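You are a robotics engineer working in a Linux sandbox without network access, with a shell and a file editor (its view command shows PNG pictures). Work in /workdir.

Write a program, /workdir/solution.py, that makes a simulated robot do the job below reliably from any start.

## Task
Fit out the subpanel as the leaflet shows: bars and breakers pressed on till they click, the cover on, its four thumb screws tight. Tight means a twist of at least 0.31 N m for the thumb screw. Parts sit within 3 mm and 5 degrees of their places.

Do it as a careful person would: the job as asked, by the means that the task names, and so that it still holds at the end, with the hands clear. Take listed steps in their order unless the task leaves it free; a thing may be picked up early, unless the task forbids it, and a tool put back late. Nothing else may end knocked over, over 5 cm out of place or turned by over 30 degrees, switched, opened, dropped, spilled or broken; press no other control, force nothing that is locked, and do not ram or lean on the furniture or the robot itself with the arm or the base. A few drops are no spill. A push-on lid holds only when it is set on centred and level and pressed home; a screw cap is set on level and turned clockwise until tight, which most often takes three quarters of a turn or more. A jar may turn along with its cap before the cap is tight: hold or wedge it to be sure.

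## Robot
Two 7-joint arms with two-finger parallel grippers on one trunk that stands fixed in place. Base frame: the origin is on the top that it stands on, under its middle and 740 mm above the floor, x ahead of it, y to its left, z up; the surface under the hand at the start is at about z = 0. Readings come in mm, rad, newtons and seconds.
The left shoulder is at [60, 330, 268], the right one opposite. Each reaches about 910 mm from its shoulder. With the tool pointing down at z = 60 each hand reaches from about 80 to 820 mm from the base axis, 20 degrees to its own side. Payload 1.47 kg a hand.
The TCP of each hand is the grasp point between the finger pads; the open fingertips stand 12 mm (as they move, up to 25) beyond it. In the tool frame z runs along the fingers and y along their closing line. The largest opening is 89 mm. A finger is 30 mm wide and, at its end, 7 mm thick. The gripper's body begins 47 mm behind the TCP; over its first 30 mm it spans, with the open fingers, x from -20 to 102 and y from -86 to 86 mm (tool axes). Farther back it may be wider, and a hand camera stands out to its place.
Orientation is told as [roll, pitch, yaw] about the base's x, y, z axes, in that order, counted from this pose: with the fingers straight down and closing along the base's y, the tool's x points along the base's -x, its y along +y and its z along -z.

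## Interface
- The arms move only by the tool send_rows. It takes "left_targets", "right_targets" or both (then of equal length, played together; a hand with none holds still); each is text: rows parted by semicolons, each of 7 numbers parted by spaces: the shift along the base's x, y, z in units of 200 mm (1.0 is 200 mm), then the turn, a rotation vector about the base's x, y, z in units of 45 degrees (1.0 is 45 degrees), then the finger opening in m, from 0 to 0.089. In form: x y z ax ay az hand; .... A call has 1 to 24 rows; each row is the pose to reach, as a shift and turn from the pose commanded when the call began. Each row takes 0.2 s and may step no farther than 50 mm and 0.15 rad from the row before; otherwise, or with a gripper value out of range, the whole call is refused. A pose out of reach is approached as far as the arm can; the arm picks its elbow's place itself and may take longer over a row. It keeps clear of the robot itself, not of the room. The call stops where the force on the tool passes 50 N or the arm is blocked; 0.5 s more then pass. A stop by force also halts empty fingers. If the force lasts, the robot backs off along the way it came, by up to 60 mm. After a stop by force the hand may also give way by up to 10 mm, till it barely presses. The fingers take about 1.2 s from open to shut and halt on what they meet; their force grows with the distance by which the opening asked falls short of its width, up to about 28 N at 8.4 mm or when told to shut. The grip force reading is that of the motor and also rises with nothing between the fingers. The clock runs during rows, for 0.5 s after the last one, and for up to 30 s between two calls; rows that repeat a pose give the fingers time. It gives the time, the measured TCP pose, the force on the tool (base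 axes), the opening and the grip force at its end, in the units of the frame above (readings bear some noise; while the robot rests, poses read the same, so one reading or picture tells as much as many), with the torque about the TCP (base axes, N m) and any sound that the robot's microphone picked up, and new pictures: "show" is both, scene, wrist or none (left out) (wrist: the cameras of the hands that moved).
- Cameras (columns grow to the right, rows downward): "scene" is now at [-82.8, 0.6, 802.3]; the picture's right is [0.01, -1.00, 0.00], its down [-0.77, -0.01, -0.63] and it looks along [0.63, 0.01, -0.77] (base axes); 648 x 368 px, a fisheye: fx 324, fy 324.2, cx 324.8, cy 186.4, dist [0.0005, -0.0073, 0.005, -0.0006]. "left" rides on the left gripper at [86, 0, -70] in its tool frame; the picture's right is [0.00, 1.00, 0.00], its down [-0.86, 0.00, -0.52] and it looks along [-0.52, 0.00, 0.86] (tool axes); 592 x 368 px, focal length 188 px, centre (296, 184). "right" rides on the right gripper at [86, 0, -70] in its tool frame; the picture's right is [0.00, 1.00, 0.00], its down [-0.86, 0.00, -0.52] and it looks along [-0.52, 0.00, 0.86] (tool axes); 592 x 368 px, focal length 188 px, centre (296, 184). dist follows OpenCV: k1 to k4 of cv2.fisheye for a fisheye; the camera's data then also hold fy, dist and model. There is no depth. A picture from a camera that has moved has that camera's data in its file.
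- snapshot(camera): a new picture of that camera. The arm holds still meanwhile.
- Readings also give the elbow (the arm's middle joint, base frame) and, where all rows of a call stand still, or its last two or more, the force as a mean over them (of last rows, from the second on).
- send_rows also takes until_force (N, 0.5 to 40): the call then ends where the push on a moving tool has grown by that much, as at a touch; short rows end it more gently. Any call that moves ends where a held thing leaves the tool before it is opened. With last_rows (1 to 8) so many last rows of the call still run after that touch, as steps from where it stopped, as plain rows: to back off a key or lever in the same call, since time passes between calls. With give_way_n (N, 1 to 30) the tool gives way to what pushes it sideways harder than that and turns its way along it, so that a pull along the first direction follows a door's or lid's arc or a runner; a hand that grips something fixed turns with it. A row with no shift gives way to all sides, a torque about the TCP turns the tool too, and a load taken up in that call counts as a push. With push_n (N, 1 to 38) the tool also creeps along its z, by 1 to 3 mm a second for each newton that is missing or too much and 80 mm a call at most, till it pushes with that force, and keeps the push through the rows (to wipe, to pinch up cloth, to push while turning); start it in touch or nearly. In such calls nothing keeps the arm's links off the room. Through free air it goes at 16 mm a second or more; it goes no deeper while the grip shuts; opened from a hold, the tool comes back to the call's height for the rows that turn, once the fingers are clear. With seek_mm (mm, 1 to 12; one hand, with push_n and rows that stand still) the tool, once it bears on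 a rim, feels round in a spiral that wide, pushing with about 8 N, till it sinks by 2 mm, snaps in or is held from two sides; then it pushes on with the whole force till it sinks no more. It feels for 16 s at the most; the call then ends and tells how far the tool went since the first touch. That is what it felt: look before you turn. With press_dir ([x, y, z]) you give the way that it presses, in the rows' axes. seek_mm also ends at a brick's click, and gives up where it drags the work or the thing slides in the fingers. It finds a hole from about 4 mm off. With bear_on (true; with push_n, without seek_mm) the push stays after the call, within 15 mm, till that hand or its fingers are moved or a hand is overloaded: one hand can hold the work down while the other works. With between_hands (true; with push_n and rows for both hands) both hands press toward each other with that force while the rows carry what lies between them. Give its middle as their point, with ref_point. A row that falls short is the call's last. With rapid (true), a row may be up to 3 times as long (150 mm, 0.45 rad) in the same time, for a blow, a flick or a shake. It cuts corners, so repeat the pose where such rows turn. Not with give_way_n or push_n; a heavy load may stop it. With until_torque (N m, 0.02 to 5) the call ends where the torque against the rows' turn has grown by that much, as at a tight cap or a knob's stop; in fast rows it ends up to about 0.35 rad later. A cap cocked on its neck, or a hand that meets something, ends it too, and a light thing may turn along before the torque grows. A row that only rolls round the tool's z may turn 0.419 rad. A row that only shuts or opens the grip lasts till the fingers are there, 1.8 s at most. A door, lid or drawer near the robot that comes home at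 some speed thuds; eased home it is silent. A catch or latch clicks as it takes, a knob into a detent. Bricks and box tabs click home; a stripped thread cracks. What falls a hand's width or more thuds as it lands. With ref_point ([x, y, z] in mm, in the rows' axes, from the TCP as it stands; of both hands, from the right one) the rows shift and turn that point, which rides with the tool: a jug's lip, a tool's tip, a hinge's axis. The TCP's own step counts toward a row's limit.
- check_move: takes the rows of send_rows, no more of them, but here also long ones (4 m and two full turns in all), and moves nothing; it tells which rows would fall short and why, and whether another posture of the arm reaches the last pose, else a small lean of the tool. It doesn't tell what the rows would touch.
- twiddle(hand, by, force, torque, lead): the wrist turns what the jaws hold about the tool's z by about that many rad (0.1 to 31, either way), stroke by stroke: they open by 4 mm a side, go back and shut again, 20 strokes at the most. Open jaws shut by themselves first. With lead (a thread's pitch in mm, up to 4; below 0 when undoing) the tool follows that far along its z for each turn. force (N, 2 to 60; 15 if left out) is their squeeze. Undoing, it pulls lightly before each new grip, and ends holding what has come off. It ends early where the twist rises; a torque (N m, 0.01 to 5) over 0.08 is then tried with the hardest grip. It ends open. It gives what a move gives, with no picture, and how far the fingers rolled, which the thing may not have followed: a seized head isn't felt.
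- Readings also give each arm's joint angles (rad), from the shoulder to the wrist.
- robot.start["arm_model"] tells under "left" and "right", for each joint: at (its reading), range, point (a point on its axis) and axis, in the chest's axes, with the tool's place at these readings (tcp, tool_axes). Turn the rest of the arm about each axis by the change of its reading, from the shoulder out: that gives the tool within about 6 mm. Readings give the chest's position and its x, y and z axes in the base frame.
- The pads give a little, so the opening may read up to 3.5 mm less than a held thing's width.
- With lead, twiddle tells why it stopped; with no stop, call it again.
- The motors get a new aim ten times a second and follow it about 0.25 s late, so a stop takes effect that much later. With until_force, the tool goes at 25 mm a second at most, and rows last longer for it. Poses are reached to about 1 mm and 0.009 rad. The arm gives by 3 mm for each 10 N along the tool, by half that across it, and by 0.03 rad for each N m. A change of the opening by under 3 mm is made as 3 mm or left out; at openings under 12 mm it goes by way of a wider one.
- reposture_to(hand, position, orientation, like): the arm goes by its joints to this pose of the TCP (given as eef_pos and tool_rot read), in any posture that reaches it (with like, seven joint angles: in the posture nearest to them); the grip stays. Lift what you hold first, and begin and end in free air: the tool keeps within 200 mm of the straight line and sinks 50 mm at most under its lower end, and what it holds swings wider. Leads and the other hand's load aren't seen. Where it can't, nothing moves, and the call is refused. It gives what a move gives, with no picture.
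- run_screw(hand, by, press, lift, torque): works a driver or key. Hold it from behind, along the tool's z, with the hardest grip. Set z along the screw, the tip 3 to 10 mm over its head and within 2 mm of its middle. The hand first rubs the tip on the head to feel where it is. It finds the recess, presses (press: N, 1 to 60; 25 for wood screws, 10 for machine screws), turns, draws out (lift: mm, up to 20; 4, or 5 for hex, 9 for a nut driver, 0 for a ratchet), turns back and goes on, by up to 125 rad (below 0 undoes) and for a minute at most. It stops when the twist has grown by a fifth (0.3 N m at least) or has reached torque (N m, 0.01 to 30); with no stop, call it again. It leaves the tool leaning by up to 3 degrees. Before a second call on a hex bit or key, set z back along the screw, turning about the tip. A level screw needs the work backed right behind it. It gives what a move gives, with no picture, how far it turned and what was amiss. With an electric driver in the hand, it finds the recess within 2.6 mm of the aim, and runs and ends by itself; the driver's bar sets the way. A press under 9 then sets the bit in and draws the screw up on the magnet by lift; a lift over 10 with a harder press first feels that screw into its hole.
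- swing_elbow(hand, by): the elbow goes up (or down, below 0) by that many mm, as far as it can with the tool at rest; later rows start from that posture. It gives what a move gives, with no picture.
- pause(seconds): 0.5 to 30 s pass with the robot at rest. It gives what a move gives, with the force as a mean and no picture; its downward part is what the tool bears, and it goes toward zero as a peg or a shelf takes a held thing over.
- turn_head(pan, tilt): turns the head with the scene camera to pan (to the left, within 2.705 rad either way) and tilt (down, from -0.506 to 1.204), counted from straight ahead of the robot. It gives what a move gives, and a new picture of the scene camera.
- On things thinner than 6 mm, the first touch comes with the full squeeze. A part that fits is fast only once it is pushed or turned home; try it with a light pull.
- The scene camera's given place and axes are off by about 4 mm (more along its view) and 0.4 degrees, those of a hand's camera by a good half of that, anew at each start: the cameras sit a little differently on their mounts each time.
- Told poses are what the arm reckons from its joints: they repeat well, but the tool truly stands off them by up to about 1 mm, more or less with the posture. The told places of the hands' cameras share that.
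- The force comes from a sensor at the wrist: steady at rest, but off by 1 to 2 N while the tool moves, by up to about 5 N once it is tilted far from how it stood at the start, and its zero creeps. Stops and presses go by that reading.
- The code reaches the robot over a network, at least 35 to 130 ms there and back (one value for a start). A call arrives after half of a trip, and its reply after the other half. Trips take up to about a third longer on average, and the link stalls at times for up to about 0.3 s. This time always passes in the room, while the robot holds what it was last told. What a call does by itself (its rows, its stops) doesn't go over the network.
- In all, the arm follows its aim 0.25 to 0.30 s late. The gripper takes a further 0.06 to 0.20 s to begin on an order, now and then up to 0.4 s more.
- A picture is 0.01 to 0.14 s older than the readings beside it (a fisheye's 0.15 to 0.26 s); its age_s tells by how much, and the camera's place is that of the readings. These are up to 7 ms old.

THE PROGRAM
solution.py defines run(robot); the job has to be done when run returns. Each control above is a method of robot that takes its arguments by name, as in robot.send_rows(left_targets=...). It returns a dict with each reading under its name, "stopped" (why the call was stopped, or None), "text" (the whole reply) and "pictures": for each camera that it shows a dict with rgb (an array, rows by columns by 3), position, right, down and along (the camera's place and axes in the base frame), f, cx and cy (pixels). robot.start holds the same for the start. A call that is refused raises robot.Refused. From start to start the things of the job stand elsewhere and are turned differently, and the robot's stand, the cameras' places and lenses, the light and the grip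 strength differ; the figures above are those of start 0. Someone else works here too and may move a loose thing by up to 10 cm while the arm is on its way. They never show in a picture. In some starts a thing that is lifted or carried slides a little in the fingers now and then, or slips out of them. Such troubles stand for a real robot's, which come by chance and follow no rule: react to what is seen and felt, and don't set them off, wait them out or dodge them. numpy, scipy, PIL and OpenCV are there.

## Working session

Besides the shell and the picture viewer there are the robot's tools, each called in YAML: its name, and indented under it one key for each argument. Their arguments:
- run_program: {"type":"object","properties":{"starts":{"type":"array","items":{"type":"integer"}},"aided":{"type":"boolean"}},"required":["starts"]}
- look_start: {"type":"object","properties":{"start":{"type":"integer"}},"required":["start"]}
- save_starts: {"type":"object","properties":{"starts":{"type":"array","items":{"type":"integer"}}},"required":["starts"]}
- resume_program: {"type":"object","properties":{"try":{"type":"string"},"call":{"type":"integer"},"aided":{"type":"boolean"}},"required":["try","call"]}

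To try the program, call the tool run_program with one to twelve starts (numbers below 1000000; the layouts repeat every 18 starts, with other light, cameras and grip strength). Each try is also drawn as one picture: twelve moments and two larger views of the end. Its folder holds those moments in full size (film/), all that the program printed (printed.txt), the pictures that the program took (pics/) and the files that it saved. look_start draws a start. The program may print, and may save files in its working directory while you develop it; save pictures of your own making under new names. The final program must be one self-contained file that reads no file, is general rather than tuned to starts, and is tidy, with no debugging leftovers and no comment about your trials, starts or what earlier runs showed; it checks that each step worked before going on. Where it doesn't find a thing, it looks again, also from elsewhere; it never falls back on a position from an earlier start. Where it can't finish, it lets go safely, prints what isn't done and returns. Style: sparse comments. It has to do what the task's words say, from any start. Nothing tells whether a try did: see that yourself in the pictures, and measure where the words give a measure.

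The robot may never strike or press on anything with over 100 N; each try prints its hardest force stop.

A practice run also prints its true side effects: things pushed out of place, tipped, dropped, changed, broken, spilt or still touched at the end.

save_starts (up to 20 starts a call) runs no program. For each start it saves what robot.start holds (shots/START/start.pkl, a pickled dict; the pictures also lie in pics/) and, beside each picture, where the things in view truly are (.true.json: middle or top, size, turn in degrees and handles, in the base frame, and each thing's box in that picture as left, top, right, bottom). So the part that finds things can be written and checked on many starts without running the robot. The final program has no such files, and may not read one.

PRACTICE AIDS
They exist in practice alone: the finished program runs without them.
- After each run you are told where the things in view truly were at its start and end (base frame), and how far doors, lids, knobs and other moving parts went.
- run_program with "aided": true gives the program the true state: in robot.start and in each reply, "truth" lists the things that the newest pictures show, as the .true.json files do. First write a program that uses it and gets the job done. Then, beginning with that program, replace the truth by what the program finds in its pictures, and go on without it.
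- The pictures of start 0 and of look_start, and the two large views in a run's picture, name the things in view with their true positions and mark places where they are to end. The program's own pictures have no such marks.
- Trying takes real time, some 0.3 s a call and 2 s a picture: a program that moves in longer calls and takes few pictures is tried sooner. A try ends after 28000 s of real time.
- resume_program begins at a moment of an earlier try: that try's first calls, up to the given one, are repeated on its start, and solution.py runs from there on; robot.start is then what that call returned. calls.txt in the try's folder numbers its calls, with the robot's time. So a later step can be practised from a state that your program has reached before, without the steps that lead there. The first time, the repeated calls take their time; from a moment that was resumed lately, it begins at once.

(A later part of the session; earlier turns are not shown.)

View /workdir/v/m.png

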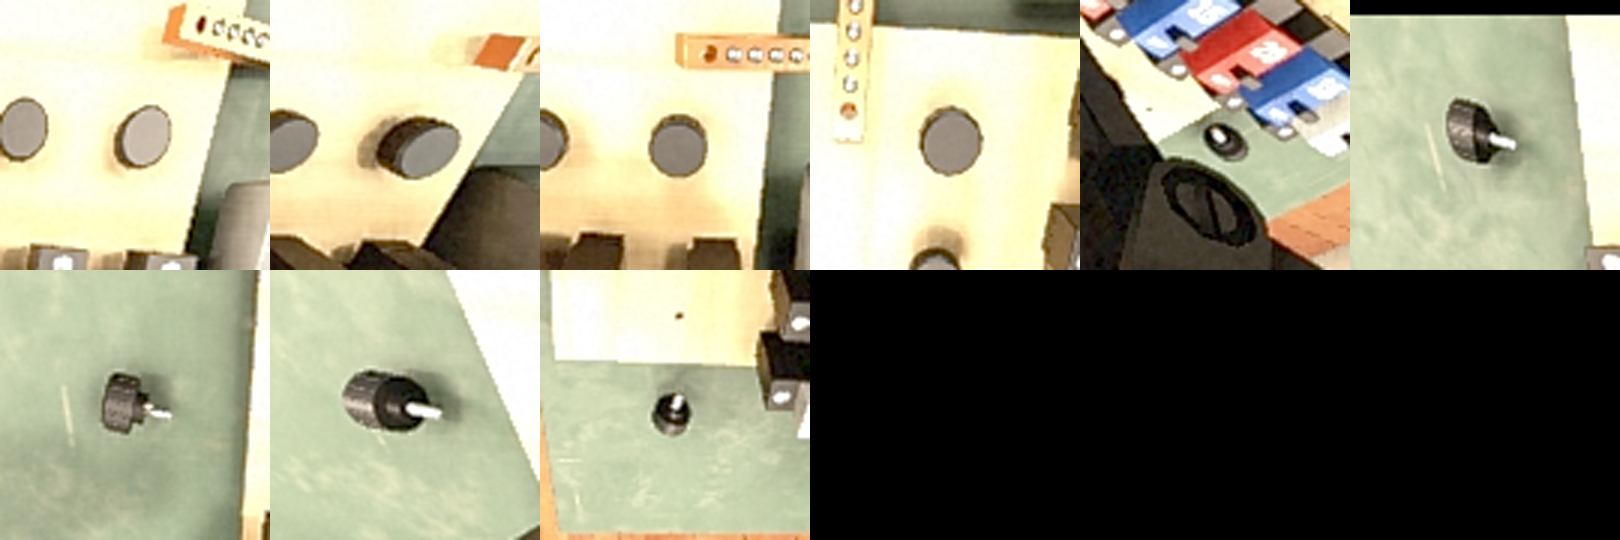

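```bash
cd /workdir && wc -l src/*.py && cat dev/build.sh && cat src/a_geom.py src/b_shape.py src/c_models.py
```

```text
   123 src/a_geom.py
   115 src/b_shape.py
   141 src/c_models.py
   205 src/d_view.py
   404 src/e_find.py
   232 src/f_hand.py
   211 src/g_plan.py
   638 src/h_job.py
  2069 total
#!/bin/bash
# build.sh [extra dev files]
cd /workdir; cat src/*.py "$@" > solution.py; python3 -m py_compile solution.py
"""Fits out the subpanel: bars, breakers, cover and thumb screws, in the leaflet's order."""
import itertools
from contextlib import suppress
from copy import copy
from functools import cache, cached_property, partial
from typing import NamedTuple

import cv2
import numpy as np
from numpy.linalg import inv
from scipy.spatial.distance import cdist
from scipy.spatial.transform import Rotation

X, Y, Z = np.eye(3)
DEG = np.pi / 180


# ---------------------------------------------------------------- frames (4x4, mm)

def frame(at=(0, 0, 0), turn=None):
    T = np.eye(4)
    T[:3, 3] = at
    if turn is not None:
        T[:3, :3] = Rotation.from_rotvec(np.array(turn, float)).as_matrix()
    return T


def shift(x=0.0, y=0.0, z=0.0):
    return frame((x, y, z))


def spin(axis, degrees):
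    return frame(turn=np.asarray(axis, float) * degrees * DEG)


def apply(T, points):
    return np.asarray(points, float) @ T[:3, :3].T + T[:3, 3]


def apply_all(poses, points):
    return points @ poses[:, :3, :3].transpose(0, 2, 1) + poses[:, None, :3, 3]


def unit(v):
    v = np.asarray(v, float)
    return v / np.maximum(np.linalg.norm(v, axis=-1, keepdims=True), 1e-9)


def norm(v):
    return float(np.linalg.norm(v))


def rotvec(T):
    return Rotation.from_matrix(T[:3, :3]).as_rotvec()


def heading(v):
    return np.arctan2(v[1], v[0]) / DEG


def angle(u, v):
    return np.arccos(np.clip(unit(u) @ unit(v), -1, 1)) / DEG


def blend(u, v, radians):
    """u turned toward v, which is square to it."""
    radians = np.asarray(radians)[..., None]
    return u * np.cos(radians) + v * np.sin(radians)


def turn_about(axis, u, v):
    return np.arctan2(dot(np.cross(u, v), axis), dot(u, v))


def corner(a, b, opposite):
    """A triangle's angle between its sides a and b."""
    return np.arccos(np.clip((a ** 2 + b ** 2 - opposite ** 2) / (2 * a * b), -1, 1))


def wrap(degrees, period=360):
    return (degrees + period / 2) % period - period / 2


def about(T, point, turn):
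    """T turned by the frame `turn` about a point of the room."""
    return frame(point) @ turn @ frame(-np.asarray(point, float)) @ T


def axes(at, y, z):
    T = frame(at)
    z = unit(z)
    y = unit(y - z * (y @ z))
    T[:3, :3] = np.column_stack([np.cross(y, z), y, z])
    return T


def pointing_down(at, yaw=0.0):
    return frame(at) @ spin(Z, yaw) @ spin(Y, 180)


def tip_reach(opening):
    """How far the fingertips stand beyond the TCP."""
    return float(np.interp(opening, [0, 12, 25, 44, 60, 75, 89], [24.4, 25.2, 25.3, 23.9, 21.2, 17.3, 12.3]))


def ramp(x, low, high):
    return np.clip((x - low) / (high - low), 0, 1)


def dot(a, b):
    return (a * b).sum(-1)


def corners(low, high):
    return np.array(list(itertools.product(*zip(low, high))), float)


def surface(low, high, step):
    """Points on the faces of a block."""
    lines = [np.linspace(a, b, int(np.ceil((b - a) / step)) + 1) for a, b in zip(low, high)]
    grid = np.stack(np.meshgrid(*lines), -1).reshape(-1, 3)
    return grid[((grid == low) | (grid == high)).any(1)]


# ---------------------------------------------------------------- shapes

class Shape:
    """Convex solids and drawn lines, with points along their edges."""

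    def __init__(self, step=3.0):
        self.step = step
        self.solids = []
        self.hulls = []
        self.balls = np.zeros((0, 4))
        self.rows = np.zeros((0, 17))

    def line(self, a, b, one=Z, other=Z, sharp=True, dark=(0, 0, 0), weight=1.0):
        """An edge between two faces; `dark` points to its darker side, where that is known."""
        a, b = np.array(a, float), np.array(b, float)
        n = max(1, int(norm(b - a) / self.step + 0.37))
        points = a + (np.arange(n)[:, None] + 0.5) / n * (b - a)
        rest = np.concatenate([unit(b - a), one, other, dark, [sharp, weight]])
        self.rows = np.vstack([self.rows, np.hstack([points, np.tile(rest, (n, 1))])])

    def hole(self, x, y, z, radius, sides=12, weight=1.0, normal=Z):
        ring = np.column_stack([circle(x, y, radius / np.cos(np.pi / sides), sides), np.full(sides, z)])
        for a, b in zip(ring, np.roll(ring, -1, 0)):
            self.line(a, b, normal, normal, dark=unit([x, y, z] - (a + b) / 2), weight=weight)

    def prism(self, outline, z0, z1, smooth=False, place=np.eye(4), edges="top side foot", weight=1.0):
        outline = np.array(outline, float)
        low = apply(place, np.column_stack([outline, np.full(len(outline), z0)]))
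        high = apply(place, np.column_stack([outline, np.full(len(outline), z1)]))
        up = place[:3, 2]
        sides = unit(np.cross(np.roll(low, -1, 0) - low, up))
        normals = np.vstack([sides, up, -up])
        self.solids.append((normals, (normals * np.vstack([low, high[:1], low[:1]])).sum(1)))
        self.hulls.append(np.vstack([low, high]))
        middle = self.hulls[-1].mean(0)
        self.balls = np.vstack([self.balls, [*middle, np.linalg.norm(self.hulls[-1] - middle, axis=1).max()]])
        for i, side in enumerate(sides):
            j = (i + 1) % len(sides)
            if "top" in edges:
                self.line(high[i], high[j], side, up, weight=weight)
            if "foot" in edges:
                self.line(low[i], low[j], side, -up, weight=weight)
            if "side" in edges:
                self.line(low[j], high[j], side, sides[j], sharp=not smooth, weight=weight)

    def block(self, low, high, **more):
        (x0, y0, z0), (x1, y1, z1) = low, high
        self.prism([(x0, y0), (x1, y0), (x1, y1), (x0, y1)], z0, z1, **more)

    def rod(self, x, y, radius, z0, z1, sides=16, **more):
        self.prism(circle(x, y, radius * (1 + (np.pi / sides) ** 2 / 3), sides), z0, z1, smooth=True, **more)

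    def holds(self, points, margin=0.0):
        return np.any([(points @ normals.T < offsets + margin).all(1) for normals, offsets in self.solids], 0)

    def hides(self, eye, points, margin=0.0):
        """Which points lie behind or inside a solid, seen from `eye`; all in the shape's frame."""
        hidden = np.zeros(len(points), bool)
        far = np.linalg.norm(eye - points, axis=1)
        rays = (eye - points) / far[:, None]
        to_eye = eye - self.balls[:, :3]
        passing = (to_eye ** 2).sum(1) - (rays @ to_eye.T) ** 2 < (self.balls[:, 3] + margin) ** 2
        for k in np.flatnonzero(passing.any(0)):
            (normals, offsets), some = self.solids[k], passing[:, k]
            rate = rays[some] @ normals.T
            t = (offsets + margin - points[some] @ normals.T) / np.where(rate == 0, 1e-12, rate)
            hidden[some] |= np.where(rate < 0, t, 0).max(1).clip(0) < np.minimum(np.where(rate >= 0, t, 1e9).min(1), far[some])
        return hidden

    def seen(self, eye):
        """The edge points that show from `eye`."""
        rays = unit(eye - self.rows[:, :3])
        one, other = (rays * self.rows[:, 6:9]).sum(1), (rays * self.rows[:, 9:12]).sum(1)
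        shown = (one * other < 0) | ((one > 0.05) & (other > 0.05) & (self.rows[:, 15] > 0))
        index = np.flatnonzero(shown)
        return index[~self.hides(eye, self.rows[index, :3] + 0.3 * rays[index], -0.15)]

    @cached_property
    def points(self):
        return np.vstack(self.hulls)

    @cached_property
    def skin(self):
        """Points spread evenly over the outside, their normals, and which of them are on the third solid."""
        step, rows = np.ptp(self.points, axis=0).prod() ** (1 / 3) / 6.5, []
        for k, ((normals, offsets), hull) in enumerate(zip(self.solids, self.hulls)):
            low, high = hull.min(0), hull.max(0)
            for normal, offset in zip(normals, offsets):
                counts = np.where(abs(normal) > 0.99, 1, np.ceil((high - low) / step)).astype(int)
                points = low + (np.indices(counts).reshape(3, -1).T + 0.5) / counts * (high - low)
                points = points[(abs(offset - points @ normal) < step / 2) | (abs(normal).max() > 0.99)]
                points += np.outer(offset - points @ normal, normal)
                points = points[(points @ normals.T < offsets + 0.01).all(1) & ~self.holds(points + 0.5 * normal)]
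                rows += [(*point, *normal, k) for point in points]
        rows = np.array(rows)
        return rows[:, :3], rows[:, 3:6], (rows[:, 6] == 2).astype(int)

    @cached_property
    def centre(self):
        return (self.points.min(0) + self.points.max(0)) / 2

    def middle(self, T):
        return apply(T, self.centre)


def circle(x, y, radius, sides):
    a = np.arange(sides) * 2 * np.pi / sides
    return np.column_stack([x + radius * np.cos(a), y + radius * np.sin(a)])



def resting(shape, turn):
    """The shape turned that way and standing on z = 0."""
    return shift(z=-apply(turn, shape.points)[:, 2].min()) @ turn

# ---------------------------------------------------------------- the kit

BOARD_TOP = 18.0
BOARD_HALF = np.array([163.0, 128.0])
BOARD_HOLES = [(90.0, y) for y in (-90.0, -30.0, 30.0, 90.0)]
BOX_TOP = 55.4
BOX_HALF = np.array([100.0, 165.0])
SCREW_HOLES = [(83.0, -148.0), (-83.0, -148.0), (83.0, 148.0), (-83.0, 148.0)]
SLOT_PITCH = 25.4
SLOT_FLOOR = 12.4
BREAKER_SEAT = 14.2
BAR_SEAT = 29.6
BAR_TOP = 12.1
SCREW_REST = 51.0
BAR_PLACES = {"silver": (-72.0, 45.0), "copper": (74.0, -45.0)}
BREAKER_TOP = 55.6
SHANK = 11.0
COVER_THICK = 2.5
HANDLE = np.array([61.5, 45.5, 35.0])

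# The leaflet's steps 3 to 5: colour and slot number (the double breaker spans slots 1 and 2).
BREAKER_STEPS = [("white", 7), ("white", 4), ("green", 1.5),
                 ("red", 3), ("red", 5), ("red", 9),
                 ("blue", 6), ("blue", 8), ("blue", 10)]


def dark_outline(shape, first):
    """Marks the edges from row `first` on as the outline of something dark."""
    rows = shape.rows[first:]
    rows[:, 12:15] = -unit(rows[:, 6:9] + rows[:, 9:12])
    rows[:, 15] = 0


def box_shape(rim):
    s = Shape(4)
    for x, y in SCREW_HOLES:
        s.hole(x, y, BOX_TOP, 2.75, weight=2)
        a, b = np.sign([x, y])
        s.block(*np.sort([(69 * a, 134 * b, 4), (97 * a, 162 * b, BOX_TOP)], 0), edges="")
        if rim:
            s.line((69 * a, 134 * b, BOX_TOP), (69 * a, 160 * b, BOX_TOP))
            s.line((69 * a, 134 * b, BOX_TOP), (95 * a, 134 * b, BOX_TOP))
    for a in (1, -1):
        s.block(*np.sort([(97 * a, -162, 0), (99.7 * a, 162, BOX_TOP)], 0), edges="")
        s.block(*np.sort([(-97, 162 * a, 0), (97, 164.6 * a, BOX_TOP)], 0), edges="")
        if rim:
            s.line((99.7 * a, -160, BOX_TOP), (99.7 * a, 160, BOX_TOP), a * X, Z, sharp=False, weight=0.3)
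            s.line((-95, 164.6 * a, BOX_TOP), (95, 164.6 * a, BOX_TOP), a * Y, Z, sharp=False, weight=0.3)
    first = len(s.rows)
    for (x, y), end in itertools.product(BAR_PLACES.values(), (-36, 36)):
        s.rod(x, y + end, 6.7, 4.4, BAR_SEAT)
    s.block((-40.7, -130.7, 4.4), (40.7, 130.7, SLOT_FLOOR), edges="foot", weight=0.5)
    for a in (1, -1):
        s.block(*np.sort([(38.5 * a, -130.7, SLOT_FLOOR), (40.7 * a, 130.7, 20)], 0), edges="")
        s.line((40.7 * a, -130, 20), (40.7 * a, 130, 20), a * X, Z, weight=0.5)
        s.line((-38, 130.7 * a, SLOT_FLOOR), (38, 130.7 * a, SLOT_FLOOR), a * Y, Z, weight=0.5)
    dark_outline(s, first)
    return s


def breaker_shape(wide):
    s = Shape(2.5)
    s.block((-36.5, -10.2 - wide, 0), (36.5, 10.2 + wide, 11), edges="side foot")
    s.block((-36.6, -12.2 - wide, 11), (36.6, 12.2 + wide, 39.8), edges="top side foot")
    dark_outline(s, 0)
    s.block((-21.8, -12.2 - wide, 39.8), (21.8, 12.2 + wide, BREAKER_TOP), weight=1.5)
    first = len(s.rows)
    s.block((2.4, -5.6 - wide, BREAKER_TOP), (8.6, 5.6 + wide, 64.5), weight=1.5)
    dark_outline(s, first)
    return s


def bar_shape(holes=True):
    s = Shape(2.5)
    s.block((-5.9, -45.8, 0), (5.9, 45.8, 11.6))
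    if not holes:
        return s
    for y in (-36, 36):
        s.hole(0, y, 11.6, 2.7, 8)
        s.hole(0, y, 0, 2.7, 8, normal=-Z)
    for y in np.arange(-27, 28, 9):
        first = len(s.rows)
        s.hole(0, y, 12.1, 2.95, 8, weight=0.5)
        s.rows[first:, 12:15] = 0
    return s


def screw_shape():
    s = Shape(2.5)
    s.rod(0, 0, 12.55, 15.7, 26.8, sides=24)
    s.rod(0, 0, 11.0, 26.8, 28.2, sides=24, edges="top")
    s.rod(0, 0, 5.8, 11, 15.7, edges="side foot")
    s.rod(0, 0, 2.5, 0, 11, sides=10, edges="side foot")
    return s


def cover_shape():
    s = Shape(6)
    for low, high in (((-100, -165), (-23, 165)), ((23, -165), (100, 165)), ((-23, -165), (23, -128)), ((-23, 128), (23, 165))):
        s.block((*low, 0), (*high, COVER_THICK), edges="")
    for x, y in ((100, 165), (23, 128)):
        ring = [(x, y, COVER_THICK), (-x, y, COVER_THICK), (-x, -y, COVER_THICK), (x, -y, COVER_THICK)]
        for i in range(4):
            s.line(ring[i - 1], ring[i], weight=3 if x == 23 and i % 2 else 1)
    first = len(s.rows)
    for x, y in SCREW_HOLES:
        s.hole(x, y, COVER_THICK, 3.1)
    s.rows[first:, 12:15] = 0
    for a in (1, -1):
        s.rod(0, 0, 4, -HANDLE[1], HANDLE[1], place=shift(a * HANDLE[0], 0, HANDLE[2]) @ spin(X, 90), edges="", sides=8)
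        for b in (1, -1):
            s.rod(a * HANDLE[0], b * HANDLE[1], 4, COVER_THICK, HANDLE[2], edges="", sides=8)
    return s


def board_shape():
    s = Shape(8)
    s.block((*-BOARD_HALF, 0), (*BOARD_HALF, BOARD_TOP - 0.3), edges="top")
    for x, y in BOARD_HOLES:
        s.hole(x, y, BOARD_TOP - 0.3, 2.8, 8)
    return s


def hole_shape():
    s = Shape(1.5)
    s.hole(0, 0, BOX_TOP + COVER_THICK - SCREW_REST, 2.9)
    return s


COVER_HOLE = hole_shape()
BOX_MARKS, BOX, COVER, BOARD, BARE_BAR = box_shape(False), box_shape(True), cover_shape(), board_shape(), bar_shape(False)
COLOURS = ("green", "red", "blue", "white")
SHAPES = {colour: breaker_shape(12.6 if colour == "green" else 0.0) for colour in COLOURS}
SHAPES |= {metal: bar_shape() for metal in BAR_PLACES} | {"screw": screw_shape()}



def stand_height(x):
    """The leaflet's stand rises toward the robot; nothing is planned under this slope."""
    return np.clip((340 - x) * 1.2, 0, 280)
```

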